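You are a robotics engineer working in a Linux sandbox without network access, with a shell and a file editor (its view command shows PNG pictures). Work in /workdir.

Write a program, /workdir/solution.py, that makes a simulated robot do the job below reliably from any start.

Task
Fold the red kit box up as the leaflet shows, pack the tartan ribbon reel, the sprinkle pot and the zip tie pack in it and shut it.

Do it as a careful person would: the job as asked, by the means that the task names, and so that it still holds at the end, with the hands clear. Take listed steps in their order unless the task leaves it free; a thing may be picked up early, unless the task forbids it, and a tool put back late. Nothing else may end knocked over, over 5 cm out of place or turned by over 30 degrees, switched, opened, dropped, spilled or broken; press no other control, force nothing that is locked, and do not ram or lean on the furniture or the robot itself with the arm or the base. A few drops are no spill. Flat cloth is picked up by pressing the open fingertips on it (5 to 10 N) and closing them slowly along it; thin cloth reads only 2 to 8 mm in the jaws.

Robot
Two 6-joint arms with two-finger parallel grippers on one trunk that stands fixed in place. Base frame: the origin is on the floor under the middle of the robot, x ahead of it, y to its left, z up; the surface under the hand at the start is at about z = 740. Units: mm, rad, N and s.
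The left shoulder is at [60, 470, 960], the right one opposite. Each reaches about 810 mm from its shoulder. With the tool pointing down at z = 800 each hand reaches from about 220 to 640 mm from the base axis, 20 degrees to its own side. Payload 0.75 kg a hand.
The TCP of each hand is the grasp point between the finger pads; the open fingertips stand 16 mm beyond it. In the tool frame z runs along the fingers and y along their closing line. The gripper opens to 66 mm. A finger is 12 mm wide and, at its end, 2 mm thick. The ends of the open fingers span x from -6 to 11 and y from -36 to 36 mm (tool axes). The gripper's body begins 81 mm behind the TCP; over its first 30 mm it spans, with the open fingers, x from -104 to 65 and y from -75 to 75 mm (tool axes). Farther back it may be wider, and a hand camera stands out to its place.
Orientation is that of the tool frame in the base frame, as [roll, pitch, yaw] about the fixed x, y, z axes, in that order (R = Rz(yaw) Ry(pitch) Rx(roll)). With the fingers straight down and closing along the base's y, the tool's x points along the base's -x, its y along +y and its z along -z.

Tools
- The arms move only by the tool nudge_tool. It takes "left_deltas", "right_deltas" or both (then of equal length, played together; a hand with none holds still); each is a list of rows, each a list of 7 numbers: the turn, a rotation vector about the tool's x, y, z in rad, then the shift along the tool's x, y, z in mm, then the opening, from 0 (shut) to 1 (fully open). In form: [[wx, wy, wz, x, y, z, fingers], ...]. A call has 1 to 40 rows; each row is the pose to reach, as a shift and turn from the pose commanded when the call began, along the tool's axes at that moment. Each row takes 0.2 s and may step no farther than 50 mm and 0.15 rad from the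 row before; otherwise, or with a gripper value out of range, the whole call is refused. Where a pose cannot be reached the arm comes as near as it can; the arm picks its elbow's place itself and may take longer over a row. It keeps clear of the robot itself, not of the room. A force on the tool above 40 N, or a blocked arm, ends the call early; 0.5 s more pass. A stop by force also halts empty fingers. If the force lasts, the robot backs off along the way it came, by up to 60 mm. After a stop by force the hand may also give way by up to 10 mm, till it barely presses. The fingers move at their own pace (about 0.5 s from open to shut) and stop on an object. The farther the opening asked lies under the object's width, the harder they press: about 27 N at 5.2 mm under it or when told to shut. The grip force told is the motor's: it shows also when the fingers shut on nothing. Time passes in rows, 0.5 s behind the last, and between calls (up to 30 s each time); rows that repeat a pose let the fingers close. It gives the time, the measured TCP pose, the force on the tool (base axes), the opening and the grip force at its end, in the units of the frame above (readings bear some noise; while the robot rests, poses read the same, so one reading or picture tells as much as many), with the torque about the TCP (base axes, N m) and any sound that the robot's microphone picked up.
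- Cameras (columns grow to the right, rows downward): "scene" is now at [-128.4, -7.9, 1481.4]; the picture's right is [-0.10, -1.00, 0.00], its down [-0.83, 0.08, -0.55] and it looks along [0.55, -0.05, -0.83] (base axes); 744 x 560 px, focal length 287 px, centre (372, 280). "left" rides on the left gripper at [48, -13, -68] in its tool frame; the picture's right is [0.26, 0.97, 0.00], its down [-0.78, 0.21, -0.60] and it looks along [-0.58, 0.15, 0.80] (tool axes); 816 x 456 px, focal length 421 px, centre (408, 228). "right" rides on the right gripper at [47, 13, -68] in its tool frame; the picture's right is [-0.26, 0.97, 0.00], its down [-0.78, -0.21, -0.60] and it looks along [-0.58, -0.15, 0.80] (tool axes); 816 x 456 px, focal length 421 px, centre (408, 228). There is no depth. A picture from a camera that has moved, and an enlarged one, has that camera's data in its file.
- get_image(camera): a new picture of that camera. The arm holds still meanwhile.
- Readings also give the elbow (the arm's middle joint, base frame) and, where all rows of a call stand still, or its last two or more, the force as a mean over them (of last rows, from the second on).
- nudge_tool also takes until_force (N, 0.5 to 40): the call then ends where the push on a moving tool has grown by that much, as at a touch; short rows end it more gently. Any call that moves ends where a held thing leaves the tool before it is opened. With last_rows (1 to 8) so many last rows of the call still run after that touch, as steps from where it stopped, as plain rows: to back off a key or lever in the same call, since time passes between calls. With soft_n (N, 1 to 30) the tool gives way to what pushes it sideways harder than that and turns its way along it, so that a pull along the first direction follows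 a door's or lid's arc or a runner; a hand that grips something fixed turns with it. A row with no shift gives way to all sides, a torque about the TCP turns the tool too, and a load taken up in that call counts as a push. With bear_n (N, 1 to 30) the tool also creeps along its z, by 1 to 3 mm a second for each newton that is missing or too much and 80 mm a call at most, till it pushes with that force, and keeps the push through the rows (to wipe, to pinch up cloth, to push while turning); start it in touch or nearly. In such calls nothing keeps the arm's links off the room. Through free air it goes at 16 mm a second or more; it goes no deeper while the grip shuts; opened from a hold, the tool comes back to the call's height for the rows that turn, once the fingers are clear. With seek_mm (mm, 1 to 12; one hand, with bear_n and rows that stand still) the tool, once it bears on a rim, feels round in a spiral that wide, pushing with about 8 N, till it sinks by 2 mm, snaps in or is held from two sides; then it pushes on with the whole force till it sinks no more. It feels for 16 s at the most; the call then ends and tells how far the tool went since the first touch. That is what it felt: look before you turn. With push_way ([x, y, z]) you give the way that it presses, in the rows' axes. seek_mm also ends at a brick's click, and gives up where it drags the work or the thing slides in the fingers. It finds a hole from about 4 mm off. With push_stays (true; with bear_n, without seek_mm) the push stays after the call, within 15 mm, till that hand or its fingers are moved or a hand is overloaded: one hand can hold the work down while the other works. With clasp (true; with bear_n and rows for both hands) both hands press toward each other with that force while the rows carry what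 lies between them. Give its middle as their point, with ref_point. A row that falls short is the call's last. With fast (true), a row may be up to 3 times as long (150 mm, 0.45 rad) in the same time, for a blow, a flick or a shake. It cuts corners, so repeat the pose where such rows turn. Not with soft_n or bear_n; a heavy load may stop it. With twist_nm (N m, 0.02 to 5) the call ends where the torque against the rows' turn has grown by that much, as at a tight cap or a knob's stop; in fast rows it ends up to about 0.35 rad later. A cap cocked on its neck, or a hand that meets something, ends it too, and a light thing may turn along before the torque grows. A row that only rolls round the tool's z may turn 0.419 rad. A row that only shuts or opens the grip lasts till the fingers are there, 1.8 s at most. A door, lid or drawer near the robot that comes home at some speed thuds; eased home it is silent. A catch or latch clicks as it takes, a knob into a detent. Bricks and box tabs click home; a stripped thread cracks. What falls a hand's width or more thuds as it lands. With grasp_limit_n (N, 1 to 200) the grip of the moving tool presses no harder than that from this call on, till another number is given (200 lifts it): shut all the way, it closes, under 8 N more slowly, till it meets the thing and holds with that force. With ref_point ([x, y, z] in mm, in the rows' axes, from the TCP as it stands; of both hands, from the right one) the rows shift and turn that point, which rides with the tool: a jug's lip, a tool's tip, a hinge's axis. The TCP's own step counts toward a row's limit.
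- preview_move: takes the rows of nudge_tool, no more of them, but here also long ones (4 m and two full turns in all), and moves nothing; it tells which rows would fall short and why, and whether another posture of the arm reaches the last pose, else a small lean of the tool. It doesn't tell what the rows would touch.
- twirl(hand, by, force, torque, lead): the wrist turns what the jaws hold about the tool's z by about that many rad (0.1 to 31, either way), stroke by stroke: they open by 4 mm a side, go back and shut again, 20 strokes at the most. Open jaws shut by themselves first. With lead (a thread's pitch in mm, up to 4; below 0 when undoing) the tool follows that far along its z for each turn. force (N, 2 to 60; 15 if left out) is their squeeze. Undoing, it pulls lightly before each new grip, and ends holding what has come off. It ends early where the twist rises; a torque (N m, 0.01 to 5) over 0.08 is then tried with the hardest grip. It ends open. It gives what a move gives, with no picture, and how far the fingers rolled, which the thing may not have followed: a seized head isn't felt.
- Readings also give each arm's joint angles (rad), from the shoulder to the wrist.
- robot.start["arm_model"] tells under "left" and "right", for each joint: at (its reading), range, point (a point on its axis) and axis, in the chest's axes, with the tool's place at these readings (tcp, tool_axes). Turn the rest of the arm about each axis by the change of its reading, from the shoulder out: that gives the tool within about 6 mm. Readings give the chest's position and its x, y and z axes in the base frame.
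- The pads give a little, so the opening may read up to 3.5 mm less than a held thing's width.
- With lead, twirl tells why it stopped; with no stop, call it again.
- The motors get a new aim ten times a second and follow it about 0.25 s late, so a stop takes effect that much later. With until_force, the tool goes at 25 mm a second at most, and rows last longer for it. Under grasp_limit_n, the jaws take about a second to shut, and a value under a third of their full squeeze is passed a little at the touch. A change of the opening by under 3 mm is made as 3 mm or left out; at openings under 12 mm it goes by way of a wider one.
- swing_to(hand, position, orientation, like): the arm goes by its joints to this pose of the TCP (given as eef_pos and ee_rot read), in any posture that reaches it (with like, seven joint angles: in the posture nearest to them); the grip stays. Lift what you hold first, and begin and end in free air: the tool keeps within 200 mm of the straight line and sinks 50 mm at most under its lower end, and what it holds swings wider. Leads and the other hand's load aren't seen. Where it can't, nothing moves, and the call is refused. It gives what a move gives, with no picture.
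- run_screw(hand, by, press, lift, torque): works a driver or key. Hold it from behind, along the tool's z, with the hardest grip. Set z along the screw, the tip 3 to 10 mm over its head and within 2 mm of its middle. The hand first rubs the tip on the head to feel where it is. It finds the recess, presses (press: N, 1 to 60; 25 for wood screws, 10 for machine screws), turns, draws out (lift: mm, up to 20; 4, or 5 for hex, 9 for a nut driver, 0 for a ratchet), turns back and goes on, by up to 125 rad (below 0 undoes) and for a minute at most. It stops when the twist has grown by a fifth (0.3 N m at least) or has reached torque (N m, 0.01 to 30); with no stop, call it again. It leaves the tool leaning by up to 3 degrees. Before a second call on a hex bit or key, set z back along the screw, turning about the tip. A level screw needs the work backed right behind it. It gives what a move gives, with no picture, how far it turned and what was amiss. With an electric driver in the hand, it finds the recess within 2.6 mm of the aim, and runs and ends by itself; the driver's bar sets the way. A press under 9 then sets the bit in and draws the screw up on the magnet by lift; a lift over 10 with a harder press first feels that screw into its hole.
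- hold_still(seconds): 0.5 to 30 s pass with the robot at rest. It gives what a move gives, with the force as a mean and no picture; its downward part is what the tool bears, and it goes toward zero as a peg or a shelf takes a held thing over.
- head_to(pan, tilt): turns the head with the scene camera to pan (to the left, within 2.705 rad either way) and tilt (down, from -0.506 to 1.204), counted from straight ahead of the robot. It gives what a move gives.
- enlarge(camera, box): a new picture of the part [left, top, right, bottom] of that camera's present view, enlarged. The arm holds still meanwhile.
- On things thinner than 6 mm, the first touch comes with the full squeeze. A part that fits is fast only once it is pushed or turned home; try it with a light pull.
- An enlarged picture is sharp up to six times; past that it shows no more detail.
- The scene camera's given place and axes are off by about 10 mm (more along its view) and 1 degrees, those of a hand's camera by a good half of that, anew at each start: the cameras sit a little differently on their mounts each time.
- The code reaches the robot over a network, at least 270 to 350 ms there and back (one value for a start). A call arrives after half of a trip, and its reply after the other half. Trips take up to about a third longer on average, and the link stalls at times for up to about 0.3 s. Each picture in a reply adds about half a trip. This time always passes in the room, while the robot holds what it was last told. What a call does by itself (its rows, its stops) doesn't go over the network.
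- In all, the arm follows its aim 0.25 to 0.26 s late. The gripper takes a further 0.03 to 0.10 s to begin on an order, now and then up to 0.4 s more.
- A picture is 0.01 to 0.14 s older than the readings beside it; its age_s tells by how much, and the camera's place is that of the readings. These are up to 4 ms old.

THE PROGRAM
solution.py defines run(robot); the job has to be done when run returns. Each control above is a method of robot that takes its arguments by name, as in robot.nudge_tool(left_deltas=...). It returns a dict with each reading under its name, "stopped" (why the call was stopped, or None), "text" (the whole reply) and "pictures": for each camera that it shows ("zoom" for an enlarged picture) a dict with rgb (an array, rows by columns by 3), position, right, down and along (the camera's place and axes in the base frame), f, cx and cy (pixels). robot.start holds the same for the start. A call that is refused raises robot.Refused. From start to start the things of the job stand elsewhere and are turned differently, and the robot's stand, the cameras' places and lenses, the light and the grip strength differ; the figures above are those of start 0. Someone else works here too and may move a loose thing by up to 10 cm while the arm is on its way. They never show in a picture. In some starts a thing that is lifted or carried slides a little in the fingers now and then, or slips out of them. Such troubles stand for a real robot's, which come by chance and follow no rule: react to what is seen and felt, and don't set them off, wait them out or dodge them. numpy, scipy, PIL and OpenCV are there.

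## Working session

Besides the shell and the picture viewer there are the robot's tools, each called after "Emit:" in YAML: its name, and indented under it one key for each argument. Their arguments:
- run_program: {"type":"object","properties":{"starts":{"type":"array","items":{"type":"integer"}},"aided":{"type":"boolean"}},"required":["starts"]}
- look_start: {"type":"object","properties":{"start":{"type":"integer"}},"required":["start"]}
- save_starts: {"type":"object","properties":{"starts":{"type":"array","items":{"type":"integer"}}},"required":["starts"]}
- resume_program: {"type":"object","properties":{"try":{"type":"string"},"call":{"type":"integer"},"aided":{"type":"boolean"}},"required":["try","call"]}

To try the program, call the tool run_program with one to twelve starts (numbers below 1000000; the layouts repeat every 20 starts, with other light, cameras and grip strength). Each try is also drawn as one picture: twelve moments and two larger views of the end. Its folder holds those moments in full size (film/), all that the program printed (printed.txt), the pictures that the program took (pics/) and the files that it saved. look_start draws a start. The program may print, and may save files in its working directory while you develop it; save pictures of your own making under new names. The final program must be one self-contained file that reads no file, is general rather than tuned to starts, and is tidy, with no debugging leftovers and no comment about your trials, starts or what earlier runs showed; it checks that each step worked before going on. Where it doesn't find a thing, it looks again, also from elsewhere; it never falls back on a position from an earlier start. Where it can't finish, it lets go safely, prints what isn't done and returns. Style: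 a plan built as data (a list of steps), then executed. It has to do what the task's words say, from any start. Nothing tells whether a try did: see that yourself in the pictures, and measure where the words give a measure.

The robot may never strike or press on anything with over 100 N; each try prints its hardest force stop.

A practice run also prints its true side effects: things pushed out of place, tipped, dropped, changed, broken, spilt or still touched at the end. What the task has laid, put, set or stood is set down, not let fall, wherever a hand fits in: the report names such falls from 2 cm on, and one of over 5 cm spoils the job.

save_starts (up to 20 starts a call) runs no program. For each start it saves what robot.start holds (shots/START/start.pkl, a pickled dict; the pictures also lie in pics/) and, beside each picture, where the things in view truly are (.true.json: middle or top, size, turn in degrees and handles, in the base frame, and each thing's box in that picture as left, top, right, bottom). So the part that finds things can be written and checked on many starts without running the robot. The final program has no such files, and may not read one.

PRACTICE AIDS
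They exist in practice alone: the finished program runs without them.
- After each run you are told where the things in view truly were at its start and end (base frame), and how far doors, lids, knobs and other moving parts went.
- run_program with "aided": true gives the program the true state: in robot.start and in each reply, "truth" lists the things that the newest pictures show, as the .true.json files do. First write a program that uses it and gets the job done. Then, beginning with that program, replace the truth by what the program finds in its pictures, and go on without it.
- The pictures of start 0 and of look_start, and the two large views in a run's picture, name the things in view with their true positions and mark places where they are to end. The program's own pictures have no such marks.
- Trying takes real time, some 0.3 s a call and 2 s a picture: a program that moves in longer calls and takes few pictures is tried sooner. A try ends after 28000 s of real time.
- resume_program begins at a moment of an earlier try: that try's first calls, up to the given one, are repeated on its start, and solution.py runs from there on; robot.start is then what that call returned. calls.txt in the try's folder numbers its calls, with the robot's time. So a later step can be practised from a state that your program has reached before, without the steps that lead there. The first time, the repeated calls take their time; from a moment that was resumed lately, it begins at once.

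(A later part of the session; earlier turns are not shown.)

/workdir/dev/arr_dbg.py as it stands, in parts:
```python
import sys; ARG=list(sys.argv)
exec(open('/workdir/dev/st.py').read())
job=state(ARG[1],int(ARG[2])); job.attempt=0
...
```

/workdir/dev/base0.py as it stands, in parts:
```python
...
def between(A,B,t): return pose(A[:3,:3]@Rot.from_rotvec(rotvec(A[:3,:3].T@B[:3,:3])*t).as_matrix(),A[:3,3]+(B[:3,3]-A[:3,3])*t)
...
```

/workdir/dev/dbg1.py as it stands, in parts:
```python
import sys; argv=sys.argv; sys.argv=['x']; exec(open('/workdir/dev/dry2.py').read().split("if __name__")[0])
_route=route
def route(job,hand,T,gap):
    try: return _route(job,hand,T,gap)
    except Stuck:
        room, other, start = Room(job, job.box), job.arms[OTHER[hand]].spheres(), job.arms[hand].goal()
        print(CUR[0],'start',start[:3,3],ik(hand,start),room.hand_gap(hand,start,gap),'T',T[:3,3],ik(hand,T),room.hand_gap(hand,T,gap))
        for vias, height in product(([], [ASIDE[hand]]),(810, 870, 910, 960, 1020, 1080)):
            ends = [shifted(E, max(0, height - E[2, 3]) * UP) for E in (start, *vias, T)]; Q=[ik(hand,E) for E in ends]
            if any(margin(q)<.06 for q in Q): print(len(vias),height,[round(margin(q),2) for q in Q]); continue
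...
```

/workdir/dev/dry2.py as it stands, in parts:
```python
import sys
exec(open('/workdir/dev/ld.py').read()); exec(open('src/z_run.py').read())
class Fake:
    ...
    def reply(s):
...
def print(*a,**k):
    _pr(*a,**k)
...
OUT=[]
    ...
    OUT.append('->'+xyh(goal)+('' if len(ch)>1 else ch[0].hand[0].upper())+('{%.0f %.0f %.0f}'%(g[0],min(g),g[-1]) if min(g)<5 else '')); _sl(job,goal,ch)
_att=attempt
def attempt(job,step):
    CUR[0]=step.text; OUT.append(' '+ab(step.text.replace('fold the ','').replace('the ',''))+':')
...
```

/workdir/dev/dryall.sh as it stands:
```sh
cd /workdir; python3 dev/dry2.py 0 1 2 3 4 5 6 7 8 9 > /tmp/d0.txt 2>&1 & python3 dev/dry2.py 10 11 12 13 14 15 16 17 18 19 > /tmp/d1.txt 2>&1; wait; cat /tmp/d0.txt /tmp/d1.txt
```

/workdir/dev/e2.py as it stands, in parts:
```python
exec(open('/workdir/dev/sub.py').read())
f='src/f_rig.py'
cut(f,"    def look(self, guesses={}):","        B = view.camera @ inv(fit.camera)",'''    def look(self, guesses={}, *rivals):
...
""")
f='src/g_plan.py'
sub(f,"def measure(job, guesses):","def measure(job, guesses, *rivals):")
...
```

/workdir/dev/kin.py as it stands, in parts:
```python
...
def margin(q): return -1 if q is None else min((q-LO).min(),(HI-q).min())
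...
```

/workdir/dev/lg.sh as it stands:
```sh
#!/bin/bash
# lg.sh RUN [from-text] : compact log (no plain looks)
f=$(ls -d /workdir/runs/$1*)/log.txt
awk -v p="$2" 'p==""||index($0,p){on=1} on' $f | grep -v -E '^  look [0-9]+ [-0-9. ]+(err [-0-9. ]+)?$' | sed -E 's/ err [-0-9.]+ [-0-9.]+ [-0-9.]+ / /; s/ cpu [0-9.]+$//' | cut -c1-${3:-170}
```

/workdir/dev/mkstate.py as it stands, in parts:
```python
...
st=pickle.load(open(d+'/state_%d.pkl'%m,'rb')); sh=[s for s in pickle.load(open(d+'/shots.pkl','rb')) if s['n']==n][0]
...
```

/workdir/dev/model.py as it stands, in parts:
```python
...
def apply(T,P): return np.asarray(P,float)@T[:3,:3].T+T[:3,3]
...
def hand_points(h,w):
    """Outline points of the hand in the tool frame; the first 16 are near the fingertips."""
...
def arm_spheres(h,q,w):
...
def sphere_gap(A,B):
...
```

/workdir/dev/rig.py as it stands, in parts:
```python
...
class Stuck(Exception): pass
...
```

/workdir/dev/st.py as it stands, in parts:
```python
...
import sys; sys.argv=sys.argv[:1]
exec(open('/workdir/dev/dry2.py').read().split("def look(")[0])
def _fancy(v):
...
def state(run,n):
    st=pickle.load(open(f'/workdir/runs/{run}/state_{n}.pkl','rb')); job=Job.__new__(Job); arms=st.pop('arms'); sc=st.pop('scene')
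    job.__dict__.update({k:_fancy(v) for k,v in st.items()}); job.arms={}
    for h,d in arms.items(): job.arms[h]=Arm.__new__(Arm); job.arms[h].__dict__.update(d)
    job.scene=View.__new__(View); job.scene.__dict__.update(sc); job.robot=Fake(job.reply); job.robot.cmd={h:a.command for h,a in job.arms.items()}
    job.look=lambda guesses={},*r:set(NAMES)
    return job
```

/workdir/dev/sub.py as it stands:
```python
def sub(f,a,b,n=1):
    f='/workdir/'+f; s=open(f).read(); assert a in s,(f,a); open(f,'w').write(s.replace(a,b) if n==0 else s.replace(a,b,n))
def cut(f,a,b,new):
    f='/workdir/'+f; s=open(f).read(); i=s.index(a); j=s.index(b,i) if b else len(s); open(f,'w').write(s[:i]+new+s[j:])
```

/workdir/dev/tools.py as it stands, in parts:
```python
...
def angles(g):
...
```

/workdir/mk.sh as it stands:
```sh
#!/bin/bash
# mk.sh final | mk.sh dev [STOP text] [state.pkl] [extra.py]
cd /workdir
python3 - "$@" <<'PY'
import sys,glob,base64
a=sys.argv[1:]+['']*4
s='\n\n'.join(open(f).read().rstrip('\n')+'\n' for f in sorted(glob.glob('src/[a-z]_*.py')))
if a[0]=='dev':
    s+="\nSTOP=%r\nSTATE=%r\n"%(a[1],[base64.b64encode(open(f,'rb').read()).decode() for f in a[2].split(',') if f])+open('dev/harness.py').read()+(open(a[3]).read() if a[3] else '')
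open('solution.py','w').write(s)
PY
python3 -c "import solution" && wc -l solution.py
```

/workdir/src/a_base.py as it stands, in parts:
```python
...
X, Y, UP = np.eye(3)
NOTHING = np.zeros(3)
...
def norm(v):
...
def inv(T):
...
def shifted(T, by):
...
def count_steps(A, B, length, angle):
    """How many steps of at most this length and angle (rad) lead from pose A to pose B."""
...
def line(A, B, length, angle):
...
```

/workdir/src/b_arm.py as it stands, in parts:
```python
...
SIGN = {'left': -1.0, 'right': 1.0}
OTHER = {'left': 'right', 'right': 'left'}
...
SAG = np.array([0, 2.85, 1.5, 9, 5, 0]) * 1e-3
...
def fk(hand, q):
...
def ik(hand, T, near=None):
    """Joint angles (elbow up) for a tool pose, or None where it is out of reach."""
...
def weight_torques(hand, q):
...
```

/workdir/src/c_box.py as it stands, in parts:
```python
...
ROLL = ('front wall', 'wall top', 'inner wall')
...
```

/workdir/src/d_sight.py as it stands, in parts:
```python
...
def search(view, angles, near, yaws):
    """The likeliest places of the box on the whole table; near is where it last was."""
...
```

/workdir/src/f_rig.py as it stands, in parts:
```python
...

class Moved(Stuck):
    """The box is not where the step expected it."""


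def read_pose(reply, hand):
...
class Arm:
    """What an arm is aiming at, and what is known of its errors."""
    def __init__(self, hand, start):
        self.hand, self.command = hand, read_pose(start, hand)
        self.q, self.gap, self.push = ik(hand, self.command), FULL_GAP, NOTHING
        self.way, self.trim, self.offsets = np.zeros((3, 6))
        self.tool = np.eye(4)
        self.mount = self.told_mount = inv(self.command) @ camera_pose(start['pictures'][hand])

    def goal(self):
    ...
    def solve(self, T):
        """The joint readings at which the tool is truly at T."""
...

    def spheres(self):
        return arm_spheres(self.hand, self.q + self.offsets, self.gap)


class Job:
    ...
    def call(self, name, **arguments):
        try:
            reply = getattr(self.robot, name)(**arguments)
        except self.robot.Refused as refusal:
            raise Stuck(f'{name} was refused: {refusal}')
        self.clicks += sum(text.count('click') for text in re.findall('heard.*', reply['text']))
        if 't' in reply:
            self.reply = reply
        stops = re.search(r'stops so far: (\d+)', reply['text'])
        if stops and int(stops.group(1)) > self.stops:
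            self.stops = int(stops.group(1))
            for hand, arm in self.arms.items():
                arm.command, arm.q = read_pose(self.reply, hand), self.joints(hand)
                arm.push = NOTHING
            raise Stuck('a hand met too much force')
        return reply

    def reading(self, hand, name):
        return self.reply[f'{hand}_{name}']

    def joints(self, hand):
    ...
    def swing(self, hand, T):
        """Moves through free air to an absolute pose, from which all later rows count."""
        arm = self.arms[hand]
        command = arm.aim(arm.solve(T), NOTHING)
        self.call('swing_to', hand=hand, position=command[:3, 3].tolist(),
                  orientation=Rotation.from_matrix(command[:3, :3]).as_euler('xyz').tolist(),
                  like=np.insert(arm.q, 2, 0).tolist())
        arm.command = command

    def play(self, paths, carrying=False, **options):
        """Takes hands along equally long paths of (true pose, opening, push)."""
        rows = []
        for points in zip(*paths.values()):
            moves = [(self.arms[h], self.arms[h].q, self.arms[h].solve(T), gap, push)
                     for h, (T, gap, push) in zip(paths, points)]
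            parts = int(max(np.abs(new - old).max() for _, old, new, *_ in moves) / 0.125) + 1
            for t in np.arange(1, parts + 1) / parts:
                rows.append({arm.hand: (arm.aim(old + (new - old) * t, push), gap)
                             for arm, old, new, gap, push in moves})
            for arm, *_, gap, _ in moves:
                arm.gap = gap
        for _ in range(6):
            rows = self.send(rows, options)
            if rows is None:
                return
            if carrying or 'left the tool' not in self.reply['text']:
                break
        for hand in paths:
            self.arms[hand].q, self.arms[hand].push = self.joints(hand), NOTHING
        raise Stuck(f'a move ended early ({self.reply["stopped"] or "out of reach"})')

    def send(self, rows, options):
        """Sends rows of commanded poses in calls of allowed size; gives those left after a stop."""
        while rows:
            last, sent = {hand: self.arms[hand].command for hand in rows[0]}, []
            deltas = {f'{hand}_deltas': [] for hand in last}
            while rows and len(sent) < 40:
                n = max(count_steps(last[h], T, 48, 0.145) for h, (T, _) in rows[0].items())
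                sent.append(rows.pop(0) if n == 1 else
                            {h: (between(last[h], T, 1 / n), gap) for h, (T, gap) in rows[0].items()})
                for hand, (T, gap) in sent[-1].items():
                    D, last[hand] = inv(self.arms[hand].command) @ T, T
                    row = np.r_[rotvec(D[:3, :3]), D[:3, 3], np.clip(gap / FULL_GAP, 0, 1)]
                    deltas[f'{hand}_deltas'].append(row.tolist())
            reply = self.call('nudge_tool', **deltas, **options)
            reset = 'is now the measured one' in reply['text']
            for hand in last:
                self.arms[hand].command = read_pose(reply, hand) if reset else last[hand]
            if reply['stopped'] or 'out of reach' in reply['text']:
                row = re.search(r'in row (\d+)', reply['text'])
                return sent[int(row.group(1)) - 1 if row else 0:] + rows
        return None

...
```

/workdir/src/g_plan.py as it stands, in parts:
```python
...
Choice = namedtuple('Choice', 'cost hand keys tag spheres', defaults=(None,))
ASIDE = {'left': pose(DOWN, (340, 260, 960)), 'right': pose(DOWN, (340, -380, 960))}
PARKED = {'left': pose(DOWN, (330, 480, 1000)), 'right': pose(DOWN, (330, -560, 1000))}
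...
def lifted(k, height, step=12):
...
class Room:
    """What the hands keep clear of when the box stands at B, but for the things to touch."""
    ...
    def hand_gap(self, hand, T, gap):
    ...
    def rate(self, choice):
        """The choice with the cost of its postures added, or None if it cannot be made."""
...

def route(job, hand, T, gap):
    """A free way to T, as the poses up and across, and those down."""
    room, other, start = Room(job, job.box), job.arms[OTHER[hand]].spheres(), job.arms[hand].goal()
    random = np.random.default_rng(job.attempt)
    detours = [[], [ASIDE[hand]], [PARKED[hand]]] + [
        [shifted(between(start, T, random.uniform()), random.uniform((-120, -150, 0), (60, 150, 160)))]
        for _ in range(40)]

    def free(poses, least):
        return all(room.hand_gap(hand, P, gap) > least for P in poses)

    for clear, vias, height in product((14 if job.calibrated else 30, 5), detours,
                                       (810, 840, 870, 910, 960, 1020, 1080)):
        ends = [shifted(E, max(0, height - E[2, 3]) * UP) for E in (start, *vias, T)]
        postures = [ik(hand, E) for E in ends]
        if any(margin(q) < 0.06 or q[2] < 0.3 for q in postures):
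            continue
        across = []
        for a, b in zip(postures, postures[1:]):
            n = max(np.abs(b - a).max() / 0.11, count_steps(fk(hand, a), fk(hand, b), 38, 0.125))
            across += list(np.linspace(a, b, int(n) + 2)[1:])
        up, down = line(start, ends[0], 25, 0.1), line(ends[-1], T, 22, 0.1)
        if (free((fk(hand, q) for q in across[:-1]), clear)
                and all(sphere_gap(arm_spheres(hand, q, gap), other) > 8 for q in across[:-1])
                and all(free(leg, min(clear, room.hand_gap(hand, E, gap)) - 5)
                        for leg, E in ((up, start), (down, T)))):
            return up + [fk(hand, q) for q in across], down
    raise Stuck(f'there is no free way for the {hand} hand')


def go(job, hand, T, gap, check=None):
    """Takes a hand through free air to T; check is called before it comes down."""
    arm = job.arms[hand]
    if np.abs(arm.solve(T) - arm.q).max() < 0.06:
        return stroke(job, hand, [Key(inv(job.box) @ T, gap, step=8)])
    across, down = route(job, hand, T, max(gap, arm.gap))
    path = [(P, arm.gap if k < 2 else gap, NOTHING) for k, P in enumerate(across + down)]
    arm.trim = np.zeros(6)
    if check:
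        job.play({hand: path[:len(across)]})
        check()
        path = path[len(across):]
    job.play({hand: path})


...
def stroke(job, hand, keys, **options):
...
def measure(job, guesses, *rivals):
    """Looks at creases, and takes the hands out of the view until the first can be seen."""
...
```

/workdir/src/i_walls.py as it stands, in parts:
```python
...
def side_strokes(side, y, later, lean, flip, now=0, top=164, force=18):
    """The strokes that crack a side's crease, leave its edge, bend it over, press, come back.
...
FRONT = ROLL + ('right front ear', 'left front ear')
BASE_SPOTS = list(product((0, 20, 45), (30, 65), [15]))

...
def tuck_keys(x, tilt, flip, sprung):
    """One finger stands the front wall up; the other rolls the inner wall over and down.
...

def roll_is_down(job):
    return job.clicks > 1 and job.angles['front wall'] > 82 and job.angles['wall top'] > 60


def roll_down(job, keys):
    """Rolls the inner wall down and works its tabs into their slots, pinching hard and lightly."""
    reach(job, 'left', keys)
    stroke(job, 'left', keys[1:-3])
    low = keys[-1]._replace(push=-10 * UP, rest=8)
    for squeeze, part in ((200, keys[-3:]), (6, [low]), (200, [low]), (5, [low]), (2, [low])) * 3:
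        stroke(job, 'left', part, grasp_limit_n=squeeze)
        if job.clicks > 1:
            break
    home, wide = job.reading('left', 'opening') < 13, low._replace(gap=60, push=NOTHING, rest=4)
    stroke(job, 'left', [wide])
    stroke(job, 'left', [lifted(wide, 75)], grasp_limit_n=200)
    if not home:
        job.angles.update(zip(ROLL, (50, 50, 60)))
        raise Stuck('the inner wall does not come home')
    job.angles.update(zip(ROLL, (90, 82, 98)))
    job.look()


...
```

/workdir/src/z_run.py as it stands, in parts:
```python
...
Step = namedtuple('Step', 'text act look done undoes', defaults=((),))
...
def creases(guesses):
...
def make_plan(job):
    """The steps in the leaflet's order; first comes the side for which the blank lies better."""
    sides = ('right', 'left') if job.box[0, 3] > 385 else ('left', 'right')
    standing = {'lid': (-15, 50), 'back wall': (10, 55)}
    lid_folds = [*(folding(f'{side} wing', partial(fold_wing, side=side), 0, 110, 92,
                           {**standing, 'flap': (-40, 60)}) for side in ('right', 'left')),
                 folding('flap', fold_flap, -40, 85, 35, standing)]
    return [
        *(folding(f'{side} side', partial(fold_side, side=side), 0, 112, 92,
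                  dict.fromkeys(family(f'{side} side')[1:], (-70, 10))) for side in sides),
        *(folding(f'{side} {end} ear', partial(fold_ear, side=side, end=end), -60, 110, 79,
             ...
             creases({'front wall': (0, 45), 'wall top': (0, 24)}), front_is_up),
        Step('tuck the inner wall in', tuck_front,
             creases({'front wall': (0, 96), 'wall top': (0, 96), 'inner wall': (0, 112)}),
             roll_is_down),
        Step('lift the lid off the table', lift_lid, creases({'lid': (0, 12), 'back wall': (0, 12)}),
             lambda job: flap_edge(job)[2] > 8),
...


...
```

```bash
cd /workdir && cp dev/state_102_start120_261.pkl runs/102_start120/state_261.pkl && python3 - <<'EOF'
exec(open('/workdir/dev/st.py').read())
job=state('102_start120',261)
for flip in (1,-1):
    c=Room(job,job.box,FRONT).rate(Choice(0,'left',tuck_keys(0,0,flip,False),0)); print(flip,c and c.cost)
    if c: F=flip
s=open('dev/x_sync.py').read().replace('FLIP',str(F)); open('dev/x_sync.py','w').write(s)
EOF
./mk.sh dev "" dev/state_102_start120_261.pkl dev/x_sync.py
```

```text
1 None
-1 0.8721912805519394
2413 solution.py
```

Emit:
resume_program:
  try: "102_start120"
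  call: 261
  aided: true

```text
start 120: the program ran to its end; ended at 753 s after 15 calls; force stops 0; side effects: none; picture: runs/103_start120/film.png
truly, at the start (base frame, mm): red kit box middle [321.0, -69.0, 741.0], turned 160.0 degrees; tartan ribbon reel middle [605.0, 260.0, 756.0], turned 91.0 degrees; red kit box inside top [321.0, -70.0, 743.0], turned 160.0 degrees; sprinkle pot middle [520.0, 258.0, 757.0], turned 91.0 degrees; zip tie pack middle [435.0, 256.0, 754.0], turned 91.0 degrees; red kit box right side middle [206.0, -28.0, 741.0], turned to 0.0 degrees (shut 90.0, open 0.0); red kit box front wall middle [364.0, 51.0, 741.0], turned to -0.0 degrees (shut 90.0, open 0.0); red kit box right front ear middle [249.0, 92.0, 741.0], turned to -0.0 degrees (shut 90.0, open 0.0); red kit box wall top middle [374.0, 78.0, 741.0], turned to -0.0 degrees (shut 90.0, open 0.0); red kit box back wall middle [279.0, -189.0, 741.0], turned to -0.0 degrees (shut 90.0, open 0.0); red kit box left side middle [436.0, -110.0, 741.0], turned to 0.0 degrees (shut 90.0, open 0.0); red kit box inner wall middle [383.0, 105.0, 741.0], turned to 0.0 degrees (shut 90.0, open 0.0); red kit box left front ear middle [479.0, 11.0, 741.0], turned to -0.0 degrees (shut 90.0, open 0.0); towel middle [430.0, 433.0, 761.0], its own corners [[564.0, 448.0, 742.0], [491.0, 495.0, 741.0], [295.0, 369.0, 763.0], [420.0, 448.0, 783.0]], 21% lying open; red kit box left back ear middle [394.0, -229.0, 741.0], turned to 0.0 degrees (shut 90.0, open 0.0); trims tray middle [515.0, 258.0, 746.0], turned 91.0 degrees
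truly, at the end (base frame, mm): red kit box middle [381.0, -70.0, 742.0], turned 179.0 degrees; tartan ribbon reel middle [605.0, 260.0, 756.0], turned 91.0 degrees; red kit box inside top [381.0, -72.0, 743.0], turned 179.0 degrees; sprinkle pot middle [520.0, 258.0, 757.0], turned 91.0 degrees; zip tie pack middle [435.0, 256.0, 754.0], turned 91.0 degrees; red kit box inner wall middle [383.0, 44.0, 805.0], turned to 28.9 degrees (shut 90.0, open 0.0); red kit box wall top middle [384.0, 63.0, 784.0], turned to 55.6 degrees (shut 90.0, open 0.0); red kit box right back ear middle [312.0, -169.0, 767.0], turned to 86.4 degrees (shut 90.0, open 0.0); red kit box front wall middle [383.0, 48.0, 761.0], turned to 50.5 degrees (shut 90.0, open 0.0); red kit box back wall middle [379.0, -197.0, 742.0], turned to 0.0 degrees (shut 90.0, open 0.0); red kit box left front ear middle [450.0, 28.0, 767.0], turned to 87.9 degrees (shut 90.0, open 0.0); red kit box right front ear middle [316.0, 31.0, 767.0], turned to 87.3 degrees (shut 90.0, open 0.0); red kit box right side middle [285.0, -68.0, 767.0], turned to 90.1 degrees (shut 90.0, open 0.0); red kit box left side middle [477.0, -72.0, 767.0], turned to 90.8 degrees (shut 90.0, open 0.0); red kit box lid middle [377.0, -319.0, 741.0], turned to -0.0 degrees (shut 90.0, open 0.0); red kit box right lid wing middle [265.0, -321.0, 742.0], turned to 0.0 degrees (shut 90.0, open 0.0)
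truly, parts that move: red kit box right side turns from 90 (shut) to 0 (open) degrees: 0 at the start, 0 to 154.4 on the way, 90.1 at the end; red kit box front wall turns from 90 (shut) to 0 (open) degrees: -0 at the start, -0 to 89.9 on the way, 50.5 at the end; red kit box right front ear turns from 90 (shut) to 0 (open) degrees: -0 at the start, -52.5 to 145.5 on the way, 87.3 at the end; red kit box wall top turns from 90 (shut) to 0 (open) degrees: -0 at the start, -0.3 to 97.7 on the way, 55.6 at the end; red kit box back wall turns from 90 (shut) to 0 (open) degrees: -0 at the start, -0.1 to 0.1 on the way, 0 at the end; red kit box left side turns from 90 (shut) to 0 (open) degrees: 0 at the start, 0 to 162.6 on the way, 90.8 at the end; red kit box inner wall turns from 90 (shut) to 0 (open) degrees: 0 at the start, -1.2 to 60.8 on the way, 28.9 at the end; red kit box left front ear turns from 90 (shut) to 0 (open) degrees: -0 at the start, -78.8 to 105.2 on the way, 87.9 at the end
```

```bash
cd /workdir && cut -c1-200 runs/103_start120/detail.txt
```

```text
262 nudg t692 | l5 at 1 -206 79 short -1 0 1 push 0 0 0 F 8 -6 1 gap 0 grip 14.2 | r0 at 16 66 4 short -0 -3 0 push 0 0 -15 F 1 -1 26 gap 60 grip 0.2
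263 nudg t701 | l40 at 1 -93 41 short -1 1 -36 push 0 0 0 F 6 -9 10 gap 28 grip 1.0 | r0 at 16 66 4 short -0 -4 0 push 0 0 -15 F 2 -1 24 gap 60 grip 0.5
264 nudg t705 | l15 at -3 -89 10 short 3 -3 -5 push 0 0 0 F -10 14 0 gap 26 grip 3.7 | r0 at 15 67 4 short 1 -5 0 push 0 0 -15 F -0 1 27 gap 60 grip 0.7
after stop
left sag [ 4.3 -5.9 18.5]
right sag [ 3.9  4.8 11.1]
265 nudg t709 | l14 at -1 -92 87 short 1 -0 -1 push 0 0 0 F -0 -1 -5 gap 60 grip 0.1 | r0 at 16 67 4 short 0 -4 0 push 0 0 -15 F 1 1 24 gap 60 grip 0.1
266 nudg t713 | l16 at 55 -548 244 short 0 -0 0 push 0 0 0 F -10 -0 2 gap 60 grip 0.0 | r0 at 16 67 4 short 0 -4 0 push 0 0 -15 F 1 0 24 gap 60 grip 0.9
267 nudg t717 | l16 at 1 -93 123 short -1 0 3 push 0 0 0 F 11 -15 -2 gap 60 grip 0.1 | r0 at 16 67 4 short 0 -4 0 push 0 0 -15 F 1 -0 23 gap 60 grip 0.6
268 nudg t720 | l7 at 1 -92 84 short -1 -0 1 push 0 0 0 F -2 3 3 gap 60 grip 0.1 | r0 at 16 67 4 short 0 -4 -0 push 0 0 -15 F -0 1 24 gap 60 grip 0.2
269 hold t740 | r0 at 16 67 4 short 0 -4 -0 push 0 0 -15 F 0 1 23 gap 60 grip 0.5
270 nudg t742 | l5 at 3 -93 84 short -3 0 2 push 0 0 0 F 2 -3 2 gap 60 grip 0.0 | r0 at 16 67 4 short 0 -4 -0 push 0 0 -15 F 1 0 24 gap 60 grip 0.5
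271 swin t744 | l0 at 3 -92 83 short -3 -0 3 push 0 0 0 F 6 -6 2 gap 60 grip 0.1 | r0 at 16 67 4 short 0 -4 -0 push 0 0 -15 F 0 1 24 gap 60 grip 0.2
272 nudg t745 | l5 at 2 -93 81 short -2 1 5 push 0 0 0 F -3 6 2 gap 60 grip 0.0 | r0 at 16 67 4 short 0 -4 -0 push 0 0 -15 F 1 1 24 gap 60 grip 0.4
273 nudg t748 | r11 at 14 64 55 short 2 -2 -1 push 0 0 0 F -0 1 -7 gap 60 grip 0.2
274 swin t750 | r0 at 14 64 56 short 2 -1 -2 push 0 0 0 F 1 2 -6 gap 60 grip 0.1
275 nudg t751 | r5 at 15 64 53 short 1 -1 1 push 0 0 0 F 1 1 3 gap 60 grip 0.2
276 nudg t753 | l5 at 2 -93 83 short -2 1 3 push 0 0 0 F -3 4 3 gap 60 grip 0.1
END 276 t 753 cpu 1
```

```bash
cd /workdir
cat > dev/e3.py <<'EOF'
exec(open('/workdir/dev/sub.py').read())
f='src/f_rig.py'
sub(f,"""        self.tool = np.eye(4)
        self.mount""","""        self.tool, self.adrift = np.eye(4), False
        self.mount""")
sub(f,"""    def spheres(self):
""","""    def rebase(self, q):
        \"\"\"After a stop the robot holds the arm where it is; the command for that is a guess.\"\"\"
        self.command = fk(self.hand, q - 0.85 * SAG * weight_torques(self.hand, q))
        self.adrift = True

    def spheres(self):
""")
cut(f,"        stops = re.search(r'stops so far","    def reading(",'''        stops = max([self.stops, *map(int, re.findall(r'stops so far: (\\d+)', reply['text']))])
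        if stops > self.stops or RESET in reply['text']:
            for hand, arm in self.arms.items():
                arm.rebase(self.joints(hand))
        if stops > self.stops:
            self.stops = stops
            self.halt(SIGN, 'a hand was blocked')
        return reply

    def halt(self, hands, why):
        for hand in hands:
            self.arms[hand].q, self.arms[hand].push = self.joints(hand), NOTHING
        raise Stuck(why)

''')
sub(f,"""        arm.command = command

""","""        arm.command, arm.adrift = command, False

""")
cut(f,"        for _ in range(6):\n            rows = self.send","    def send(",'''        holding = {hand: (arm.command, arm.gap) for hand, arm in self.arms.items()
                   if hand not in paths and arm.push.any()}
        for _ in range(6):
            rows = self.send(rows, options)
            if rows is None:
                return
            if carrying or 'left the tool' not in self.reply['text']:
                break
            if holding:
                self.send([holding] * 2, {})
        self.halt(paths, f'a move ended early ({self.reply["stopped"] or "out of reach"})')

''')
sub(f,"""            reset = 'is now the measured one' in reply['text']
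            for hand in last:
                self.arms[hand].command = read_pose(reply, hand) if reset else last[hand]
""","""            if RESET not in reply['text']:
                for hand in last:
                    self.arms[hand].command = last[hand]
""")
sub(f,"""class Moved(Stuck):""","""RESET = 'the commanded pose is now the measured one'


class Moved(Stuck):""")
f='src/g_plan.py'
sub(f,"""    if np.abs(arm.solve(T) - arm.q).max() < 0.06:
""","""    if np.abs(arm.solve(T) - arm.q).max() < 0.06 and not arm.adrift:
""")
sub(f,"""    if check:
        job.play({hand: path[:len(across)]})
        check()
        path = path[len(across):]
    job.play({hand: path})
""","""    if check or arm.adrift:
        job.play({hand: path[:len(across)]})
        path = path[len(across):]
    if arm.adrift:
        job.swing(hand, arm.goal())
    if check:
        check()
    job.play({hand: path})
""")
f='src/i_walls.py'
sub(f,"""    home, wide = job.reading('left', 'opening') < 13, low._replace(gap=60, push=NOTHING, rest=4)
    stroke(job, 'left', [wide])
""","""    home, wide = job.reading('left', 'opening') < 13, low._replace(gap=60)
    stroke(job, 'left', [lifted(low, 0), lifted(wide, 9, 2)._replace(rest=2)])
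""")
sub(f,"""    job.angles.update(zip(ROLL, (90, 82, 98)))
""","""    job.angles.update(TUCKED)
""")
sub(f,"""BASE_SPOTS =""","""TUCKED = dict(zip(ROLL, (90, 84, 96)))
BASE_SPOTS =""")
sub(f,"""def roll_is_down(job):""","""def look_at_roll(job):
    if job.clicks > 1:
        job.angles.update(TUCKED)
    measure(job, {'front wall': (0, 96), 'wall top': (0, 96), 'inner wall': (0, 112)})


def roll_is_down(job):""")
sub('src/z_run.py',"""        Step('tuck the inner wall in', tuck_front,
             creases({'front wall': (0, 96), 'wall top': (0, 96), 'inner wall': (0, 112)}),
             roll_is_down),
""","""        Step('tuck the inner wall in', tuck_front, look_at_roll, roll_is_down),
""")
sub('dev/harness.py',"job.arms[h].__dict__.update(d)","job.arms[h].__dict__.update({'adrift':False,**d})")
sub('dev/st.py',"job.arms[h].__dict__.update(d)","job.arms[h].__dict__.update({'adrift':False,**d})")
EOF
python3 dev/e3.py; grep -h "is now the measured" runs/*/log.txt | sed -E 's/.*(; the commanded pose is now the measured one).*/\1/' | sort | uniq -c | sort -rn | head -5 | cut -c1-200; python3 dev/mkstate.py 102_start122 113; cp dev/state_102_start122_113.pkl runs/102_start122/state_113.pkl; grep -A3 "FOLD THE RIGHT SIDE try 0" runs/102_start12[2346]/log.txt | grep plan; grep -A3 "FOLD THE RIGHT SIDE try 0" runs/102_start12[015789]/log.txt | grep plan
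```

```text
    182 ; the commanded pose is now the measured one
dev/state_102_start122_113.pkl
runs/102_start125/log.txt-  plan 59 r 0.8 (-80,-35,0,1) l 2.6 (-45,-80) cpu 3.0
runs/102_start127/log.txt-  plan 59 r 0.8 (-80,-35,0,1) l 2.3 (-45,-80) cpu 0.9
```

```bash
cd /workdir && for s in 120 121 122 123 124 125 126 127 128 129; do echo $s $(grep -A8 "FOLD THE RIGHT SIDE try 0" runs/102_start$s/log.txt | grep -m1 plan); done; python3 - <<'EOF'
exec(open('/workdir/dev/st.py').read())
job=state('102_start122',113)
for tag in [(-80,-35,0,1)]:
    crack,leave,over,press,back=side_strokes('right',*tag)
    ql=job.arms['left'].q; Tl=job.arms['left'].goal()
    print('left z axis',(inv(job.box)@Tl)[:3,:3].round(2))
    for name,k in (('135',over[-2]),('146',over[-1]),('155',press[0]),('top',press[-1])):
        q=ik('right',job.box@k.T); R=arm_spheres('right',q,k.gap)
        pts=apply(job.box@k.T,hand_points('right',k.gap))
        print(name,'up',[round(sphere_gap(arm_spheres('left',ik('left',shifted(Tl,h*UP)),60),R)) for h in (0,25,50,75,100,130)],
          'back',[round(sphere_gap(arm_spheres('left',ik('left',shifted(Tl,-h*Tl[:3,2])),60),R)) for h in (0,25,50,75,100,130)])
EOF
```

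```text
120 plan 101 r 1.1 (-80,-35,0,1) l 0.6 (-45,-120) cpu 4.3
121 plan 71 r 1.6 (-80,10,0,1) l 1.2 (-45,-120) cpu 3.7
122 plan 104 r 0.8 (-80,-35,0,1) l 1.6 (-15,-80) cpu 15.6
123 plan 103 r 1.4 (-80,-35,0,1) l 2.9 (-15,-80) cpu 4.8
124 plan 104 r 1.1 (-80,-35,0,1) l 1.8 (-15,-80) cpu 3.8
125 plan 59 r 0.8 (-80,-35,0,1) l 2.6 (-45,-80) cpu 3.0
126 plan 103 r 1.0 (-80,-35,0,1) l 1.8 (-15,-80) cpu 5.1
127 plan 59 r 0.8 (-80,-35,0,1) l 2.3 (-45,-80) cpu 0.9
128 plan 100 r 1.2 (-80,-35,0,1) l 2.4 (-15,-120) cpu 3.5
129 plan 74 r 0.8 (-80,-35,0,1) l 1.8 (-45,-80) cpu 4.0
left z axis [[-0.12 -0.99  0.11]
 [-0.71  0.16  0.69]
 [-0.69 -0.   -0.72]]
135 up [15, 14, -1, -9, -14, -9] back [15, 24, 33, 36, 44, 55]
146 up [17, 13, 0, -7, -9, -2] back [17, 28, 33, 36, 44, 56]
155 up [20, 13, 3, -3, -2, 7] back [20, 28, 33, 38, 46, 59]
top up [29, 22, 17, 15, 19, 16] back [29, 36, 42, 49, 57, 71]
```

```bash
cd /workdir && cat > dev/e4.py <<'EOF'
exec(open('/workdir/dev/sub.py').read())
f='src/g_plan.py'
cut(f,"def route(job, hand, T, gap):","def go(job,",'''def route(job, hand, T, gap):
    """A free way to T, as the poses up and across, and those down."""
    room, other, start = Room(job, job.box), job.arms[OTHER[hand]].spheres(), job.arms[hand].goal()
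    random = np.random.default_rng(job.attempt)
    detours = [[], [ASIDE[hand]], [PARKED[hand]]] + [
        [shifted(between(start, T, t), random.uniform((-120, -150, 0), (60, 150, 160)))]
        for t in random.uniform(size=40)]

    def spare(P):
        """How far the hand at P keeps from the things around it and from the other arm."""
        q = ik(hand, P)
        return np.array([room.hand_gap(hand, P, gap),
                         -np.inf if q is None else sphere_gap(arm_spheres(hand, q, gap), other)])

    def usable(P):
        q = ik(hand, P)
        return margin(q) > 0.06 and q[2] > 0.3

    def leg(E, height, clear):
        """The way from E up to a height: plumb, or else back along the tool's axis."""
        least = np.minimum((clear, 12), spare(E)) - 5
        for way in (UP, -E[:3, 2]):
            poses = line(E, shifted(E, max(0, height - E[2, 3]) / max(way[2], 0.6) * way), 23, 0.1)
            if usable(poses[-1]) and all((spare(P) > least).all() for P in poses):
                return poses
        return None

    for clear in (14 if job.calibrated else 30, 5):
        legs = {height: (leg(start, height, clear), leg(T, height, clear))
                for height in (810, 840, 870, 910, 960, 1020, 1080)}
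        for vias, (height, (up, down)) in product(detours, legs.items()):
            vias = [shifted(E, max(0, height - E[2, 3]) * UP) for E in vias]
            if not (up and down and all(map(usable, vias))):
                continue
            postures, across = [ik(hand, E) for E in (up[-1], *vias, down[-1])], []
            for a, b in zip(postures, postures[1:]):
                n = max(np.abs(b - a).max() / 0.11, count_steps(fk(hand, a), fk(hand, b), 38, 0.125))
                across += [fk(hand, q) for q in np.linspace(a, b, int(n) + 2)[1:]]
            if all((spare(P) > (clear, 8)).all() for P in across[:-1]):
                return up + across, down[-2::-1] + [T]
    raise Stuck(f'there is no free way for the {hand} hand')


''')
EOF
python3 dev/e4.py; cat >> dev/dry2.py <<'EOF'
EOF
python3 - <<'EOF'
s=open('/workdir/dev/dry2.py').read()
if '_route=' not in s:
    s=s.replace("_att=attempt\n","""_route=route
def route(job,hand,T,gap):
    a,d=_route(job,hand,T,gap); S=job.arms[hand].goal()
    if norm((a[0]-S)[:2,3])>.5: OUT.append('^'+hand[0])
    if len(d)>1 and norm((d[0]-T)[:2,3])>.5: OUT.append('v'+hand[0])
    return a,d
_att=attempt
""")
    open('/workdir/dev/dry2.py','w').write(s)
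EOF
TRIES=2 bash dev/dryall.sh 2>&1 | sed -E 's/->[0-9,-]+R?L?//g; s/\{[-0-9 ]+\}//g' | cut -c1-200
```

```text
0 321,-69,160  ls:r3 rs:r2 rbe:r2 rfe:l1 lbe:r3 lfe:l7 rfw:l1 tiwi:l2 llot:r2 rbw:r3 rw:r2 lw:r5 f:r2 ptrr:l3 psp:l1 pztp:l4 sl:r3 | t 811 calls 210 looks 58 cpu 17 
1 410,-230,165  rs:r3 ls:r5 lbe:r4[7s] lfe:l6 rbe:r3 rfe:l5 rfw:l3 tiwi:l5 llot:r2 rbw:r3 rw:r2 lw:r5 f:r2 ptrr:l3 psp:l1 pztp:l5 sl:r3 | t 859 calls 228 looks 65 cpu 24 
2 318,-115,197  ls:r3 rs:r2[11s] rbe:r3 rfe:l2 lbe:r3 lfe:l7 rfw:l1 tiwi:l2 llot:r2 rbw:r3 rw:r2 lw:r5 f:r2 ptrr:l3 psp:l1 pztp:l4 sl:r3 | t 830 calls 213 looks 58 cpu 25 
3 358,-177,163  ls:r3 rs:r3 rbe:r3 rfe:l2 lbe:r5 lfe:l7[6s] rfw:l4 tiwi:l2 llot:r1 rbw:r3 rw:r1 lw:r4 f:r1 ptrr:l7 psp:l3 pztp:l6 sl:r3 | t 836 calls 219 looks 61 cpu 23 
Trying to fold the right side: the hands find no postures for it.
Trying to fold the right side: the hands find no postures for it.
4 290,-155,166  ls:r3[5s] rs: rs: rs:r11[6s] rbe:r6 rfe:l1[8s] lbe:r8 lfe:l7 rfw:l5 tiwi:l2 llot:r1 rbw:r3 rw:r1 lw:r4 f:r1 ptrr:l4 psp:l3 pztp:l7 sl:r3 | t 856 calls 227 looks 67 cpu 66 
5 429,-118,186  rs:r3[6s] ls:r3 lbe:r4 lfe:l5 rbe:r6 rfe:l3 rfw:l2 tiwi:l2 llot:r1 rbw:r3 rw:r1 lw:r4 f:r1 ptrr:l7 psp:l3 pztp:l6 sl:r3 | t 848 calls 220 looks 63 cpu 27 
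6 360,-143,159  ls:r3 rs:r3 rbe:r3 rfe:l2 lbe:r4 lfe:l7[5s] rfw:l3 tiwi:l2 llot:r1 rbw:r3 rw:r1 lw:r4 f:r1 ptrr:l7 psp:l3 pztp:l6 sl:r3 | t 807 calls 208 looks 59 cpu 20 
7 400,-136,180  rs:r4 ls:r3 lbe:r3 lfe:l6 rbe:r6 rfe:l2[5s] rfw:l1 tiwi:l2 llot:r2 rbw:r3 rw:r2 lw:r5 f:r2 ptrr:l4 psp:l1 pztp:l5 sl:r3 | t 835 calls 215 looks 60 cpu 19 
8 327,-245,183  ls:r3 rs:r5 rbe:r5 rfe:l6 lbe:r7 lfe:r6[11s] rfw:l8 tiwi:l6 llot:r5 rbw:r5 rw:r5 lw:r7 f:r5 ptrr:l5 psp:l3 pztp:l6 sl:r4 | t 836 calls 224 looks 63 cpu 30 
9 407,-102,212  rs:r3[6s] ls:r3 lbe:r4 lfe:l5 rbe:r6 rfe:l3 rfw:l4 tiwi:l4 llot:r2 rbw:r3 rw:r2 lw:r5 f:r2 ptrr:l3 psp:l1 pztp:l5 sl:r3 | t 905 calls 235 looks 66 cpu 26 
10 380,-127,177  ls:r4 rs:r2 rbe:r2 rfe:l1 lbe:r3 lfe:l7 rfw:l1 tiwi:l2 llot:r2 rbw:r3 rw:r2 lw:r5 f:r2 ptrr:l3 psp:l1 pztp:l5 sl:r3 | t 781 calls 203 looks 56 cpu 14 
11 304,-124,161  ls:r3 rs:r4^l rbe:r2 rfe:l2 lbe:r4 lfe:l6 rfw:l3 tiwi:l2 llot:r1 rbw:r3 rw:r1 lw:r4 f:r1 ptrr:l7 psp:l3 pztp:l6 sl:r3 | t 837 calls 216 looks 61 cpu 22 
12 331,-275,170  ls:r3 rs:r4 rbe:r5 rfe:l5 lbe:r7 lfe:r5[13s] rfw:l4 tiwi:l5 llot:r3 rbw:r4 rw:r3 lw:r6 f:r3 ptrr:l4 psp:l3 pztp:l6 sl:r4 | t 849 calls 223 looks 63 cpu 31 
13 331,-87,160  ls:r3 rs:r2 rbe:r2 rfe:l1 lbe:r3 lfe:l7 rfw:l4 tiwi:l2 llot:r2 rbw:r3 rw:r2 lw:r5 f:r2 ptrr:l3 psp:l1 pztp:l5 sl:r3 | t 846 calls 223 looks 62 cpu 19 
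14 374,-83,180  ls:r4 rs:r2 rbe:r2 rfe:l1 lbe:r3 lfe:l7 rfw:l2 tiwi:l2 llot:r2 rbw:r3 rw:r2 lw:r5 f:r2 ptrr:l3 psp:l1 pztp:l5 sl:r3 | t 830 calls 217 looks 60 cpu 17 
15 375,-118,195  ls:r3 rs:r3[6s]^l rbe:r2 rfe:l1 lbe:r3 lfe:l6 rfw:l3 tiwi:l2 llot:r1 rbw:r3 rw:r1 lw:r4 f:r1 ptrr:l7 psp:l3 pztp:l6 sl:r3 | t 836 calls 215 looks 61 cpu 21 
16 358,-45,155  ls:r3 rs:r2 rbe:r2 rfe:l1 lbe:r3 lfe:l7 rfw:l1 tiwi:l2 llot:r2 rbw:r3 rw:r2 lw:r5 f:r2 ptrr:l3 psp:l1 pztp:l4 sl:r3 | t 810 calls 211 looks 58 cpu 18 
17 292,-130,151  ls:r3[5s] rs:r5[6s] rbe:r2 rfe:l2[9s] lbe:r4 lfe:l6 rfw:l3 tiwi:l2 llot:r1 rbw:r3 rw:r1 lw:r4 f:r1 ptrr:l4 psp:l3 pztp:l6 sl:r3 | t 872 calls 230 looks 65 cpu 38 
18 416,-93,151  rs:r3 ls:r3 lbe:r3 lfe:l6 rbe:r6 rfe:l2[6s] rfw:l1 tiwi:l3 llot:r2 rbw:r4 rw:r2 lw:r5 f:r3 ptrr:l3 psp:l1 pztp:l5 sl:r3 | t 813 calls 210 looks 59 cpu 21 
19 439,-287,179  rs:r4^l ls:r4 lbe:r7 lfe:r6[11s] rbe:r9 rfe:l6 rfw:l5 tiwi:l6 llot:r4 rbw:r4 rw:r3 lw:r6 f:r4 ptrr:l5 psp:l3 pztp:l6 sl:r4 | t 847 calls 230 looks 65 cpu 30 
```

```bash
cd /workdir && bash dev/lg.sh 102_start123 "FOLD THE RIGHT SIDE" 130 | awk '/RAISE THE BACK/{exit} 1' | grep -v "^  spot" | head -90
```

```text
FOLD THE RIGHT SIDE try 0 call 92 t 214
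  slide 92 359 -164 179.6 -> 398 -162 179.6 ['r(0,30)']
  plan 103 r 1.4 (-80,-35,0,1) l 2.9 (-15,-80)
  look 112 397 -161 177.9 rs?0/6
  look 119 397 -161 177.9 rs?0/16
   # 123 a hand met too much force stopped in row 7 (left hand): the arm was blocked (hand on the other arm); the commanded pose i
  !! 123 Trying to fold the right side: a hand met too much force.
  look 130 417 -163 175.2 rs=84/83 rfe=-5/-6 rbe=-5/-6
FOLD THE RIGHT SIDE try 1 call 130 t 311
  plan 130 r 1.5 (-80,10,0,1) l 0.8 (-15,-120)
  look 147 432 -162 173.6 rs=95/94 rfe=-34/-34 rbe=-34/-35
FOLD THE RIGHT BACK EAR try 0 call 147 t 363
  slide 147 432 -162 173.6 -> 385 -162 180.0 ['l(55,-180)', 'r(-55,230)']
  plan 157 r 1.3 None l 1.7 (50,-130)
  look 168 389 -161 179.1 rs=91/90 rbe=86/86
FOLD THE RIGHT FRONT EAR try 0 call 168 t 427
  plan 168 l 2.1 None r 0.2 (0,55)
  look 179 391 -158 179.2 rs=92/91 rfe=86/85
FOLD THE LEFT BACK EAR try 0 call 179 t 460
  slide 179 391 -158 179.2 -> 370 -162 190.0 ['l(55,-180)', 'r(-55,230)']
  slide 189 386 -158 185.5 -> 400 -162 180.0 ['l(55,-180)', 'r(-55,230)']
  !! 199 Trying to fold the left back ear: the hands find no postures for it.
  look 206 399 -162 180.5 ls=97/97 lbe=-45/-45
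FOLD THE LEFT BACK EAR try 1 call 206 t 527
  slide 206 399 -162 180.5 -> 400 -150 180.5 ['r(0,30)']
  plan 215 r 2.5 None l 2.0 (-50,-130)
  look 225 401 -151 180.2 ls=92/91 lbe?-45/88
  look 227 401 -151 180.2 ls=92/91 lbe=88/88
FOLD THE LEFT FRONT EAR try 0 call 227 t 589
  slide 227 401 -151 180.2 -> 340 -150 180.2 ['r(0,30)']
  slide 238 343 -150 182.9 -> 340 -150 180.0 ['l(0,-180)', 'r(-55,230)']
  !! 246 Trying to fold the left front ear: the hands find no postures for it.
  look 253 342 -151 181.9 ls=91/91 lfe=-45/-44
FOLD THE LEFT FRONT EAR try 1 call 253 t 668
  slide 253 342 -151 181.9 -> 340 -174 181.9 ['r(0,30)']
  plan 262 l 5.2 None r 1.1 (0,55)
  look 272 340 -172 182.1 ls=93/92 lfe?-45/90
  look 274 340 -172 182.1 ls=92/92 lfe=93/90
RAISE THE FRONT WALL try 0 call 274 t 732
  plan 274 l 4.9 (0,0,-1,(22,14,22)) r 1.1 (0,65)
  look 287 341 -174 181.5 fw=-1/0 wt=2/-0
  look 296 342 -174 181.0 fw=-2/0 wt=2/-0
  look 305 343 -175 180.6 fw=-2/0 wt=2/0
  look 306 343 -175 180.6 fw=-2/0 wt=2/0
RAISE THE FRONT WALL try 1 call 306 t 805
  plan 306 l 3.9 (0,0,-1,(22,14,22)) r 1.1 (0,65)
  look 319 344 -176 179.9 fw=-1/0 wt=2/-0
  look 328 345 -176 179.6 fw=-1/0 wt=2/-0
  look 337 345 -176 179.3 fw=-1/0 wt=2/-0
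  look 338 345 -176 179.3 fw=-1/0 wt=2/-0
RAISE THE FRONT WALL try 2 call 338 t 874
  plan 338 l 3.5 (0,0,-1,(22,14,22)) r 1.2 (0,65)
  look 351 346 -177 178.8 fw=-1/1 wt=2/-0
  look 360 347 -178 178.3 fw=-1/0 wt=2/-0
  look 369 348 -179 177.6 fw=-1/1 wt=2/0
  look 370 348 -179 177.6 fw=-1/1 wt=2/0
RAISE THE FRONT WALL try 3 call 370 t 943
  plan 370 l 3.2 (0,0,1,(30,20,36)) r 0.4 (0,65)
  look 385 348 -182 176.7 fw=-1/0 wt=7/7
  look 394 348 -183 176.7 fw=34/34 wt=10/10
  look 395 348 -183 176.7 fw=34/34 wt=11/10
TUCK THE INNER WALL IN try 0 call 395 t 1006
  slide 395 348 -183 176.7 -> 360 -90 180.0 ['l(0,-65)', 'r(-55,230)']
  look 406 361 -91 180.5 fw?34/29
  plan 407 l 2.0 0 r 0.2 (20,65)
  look 409 361 -90 180.5 fw?34/28
  look 412 362 -89 180.5 fw?34/28
   # 417 ['heard: click, click']
  look 425 363 -90 180.3 fw=88/89 wt?82/87 iw?98/92
LIFT THE LID OFF THE TABLE try 0 call 425 t 1079
  plan 425 r 0.0 0 l 1.2 (0,-40)
  look 429 362 -90 180.3 wt=82/87 iw?98/92
  look 432 362 -90 180.3 wt=82/87 iw?98/92
  look 436 363 -90 180.7 wt=82/87 iw?98/92 bw=-1/0 l=3/2
LIFT THE LID OFF THE TABLE try 1 call 436 t 1111
  plan 436 r 0.0 0 l 1.2 (0,-40)
  look 440 363 -90 180.8 wt=82/87 iw?98/92
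  look 444 363 -90 180.9 wt=82/87 iw?98/92 bw=-1/0 l=4/3
```

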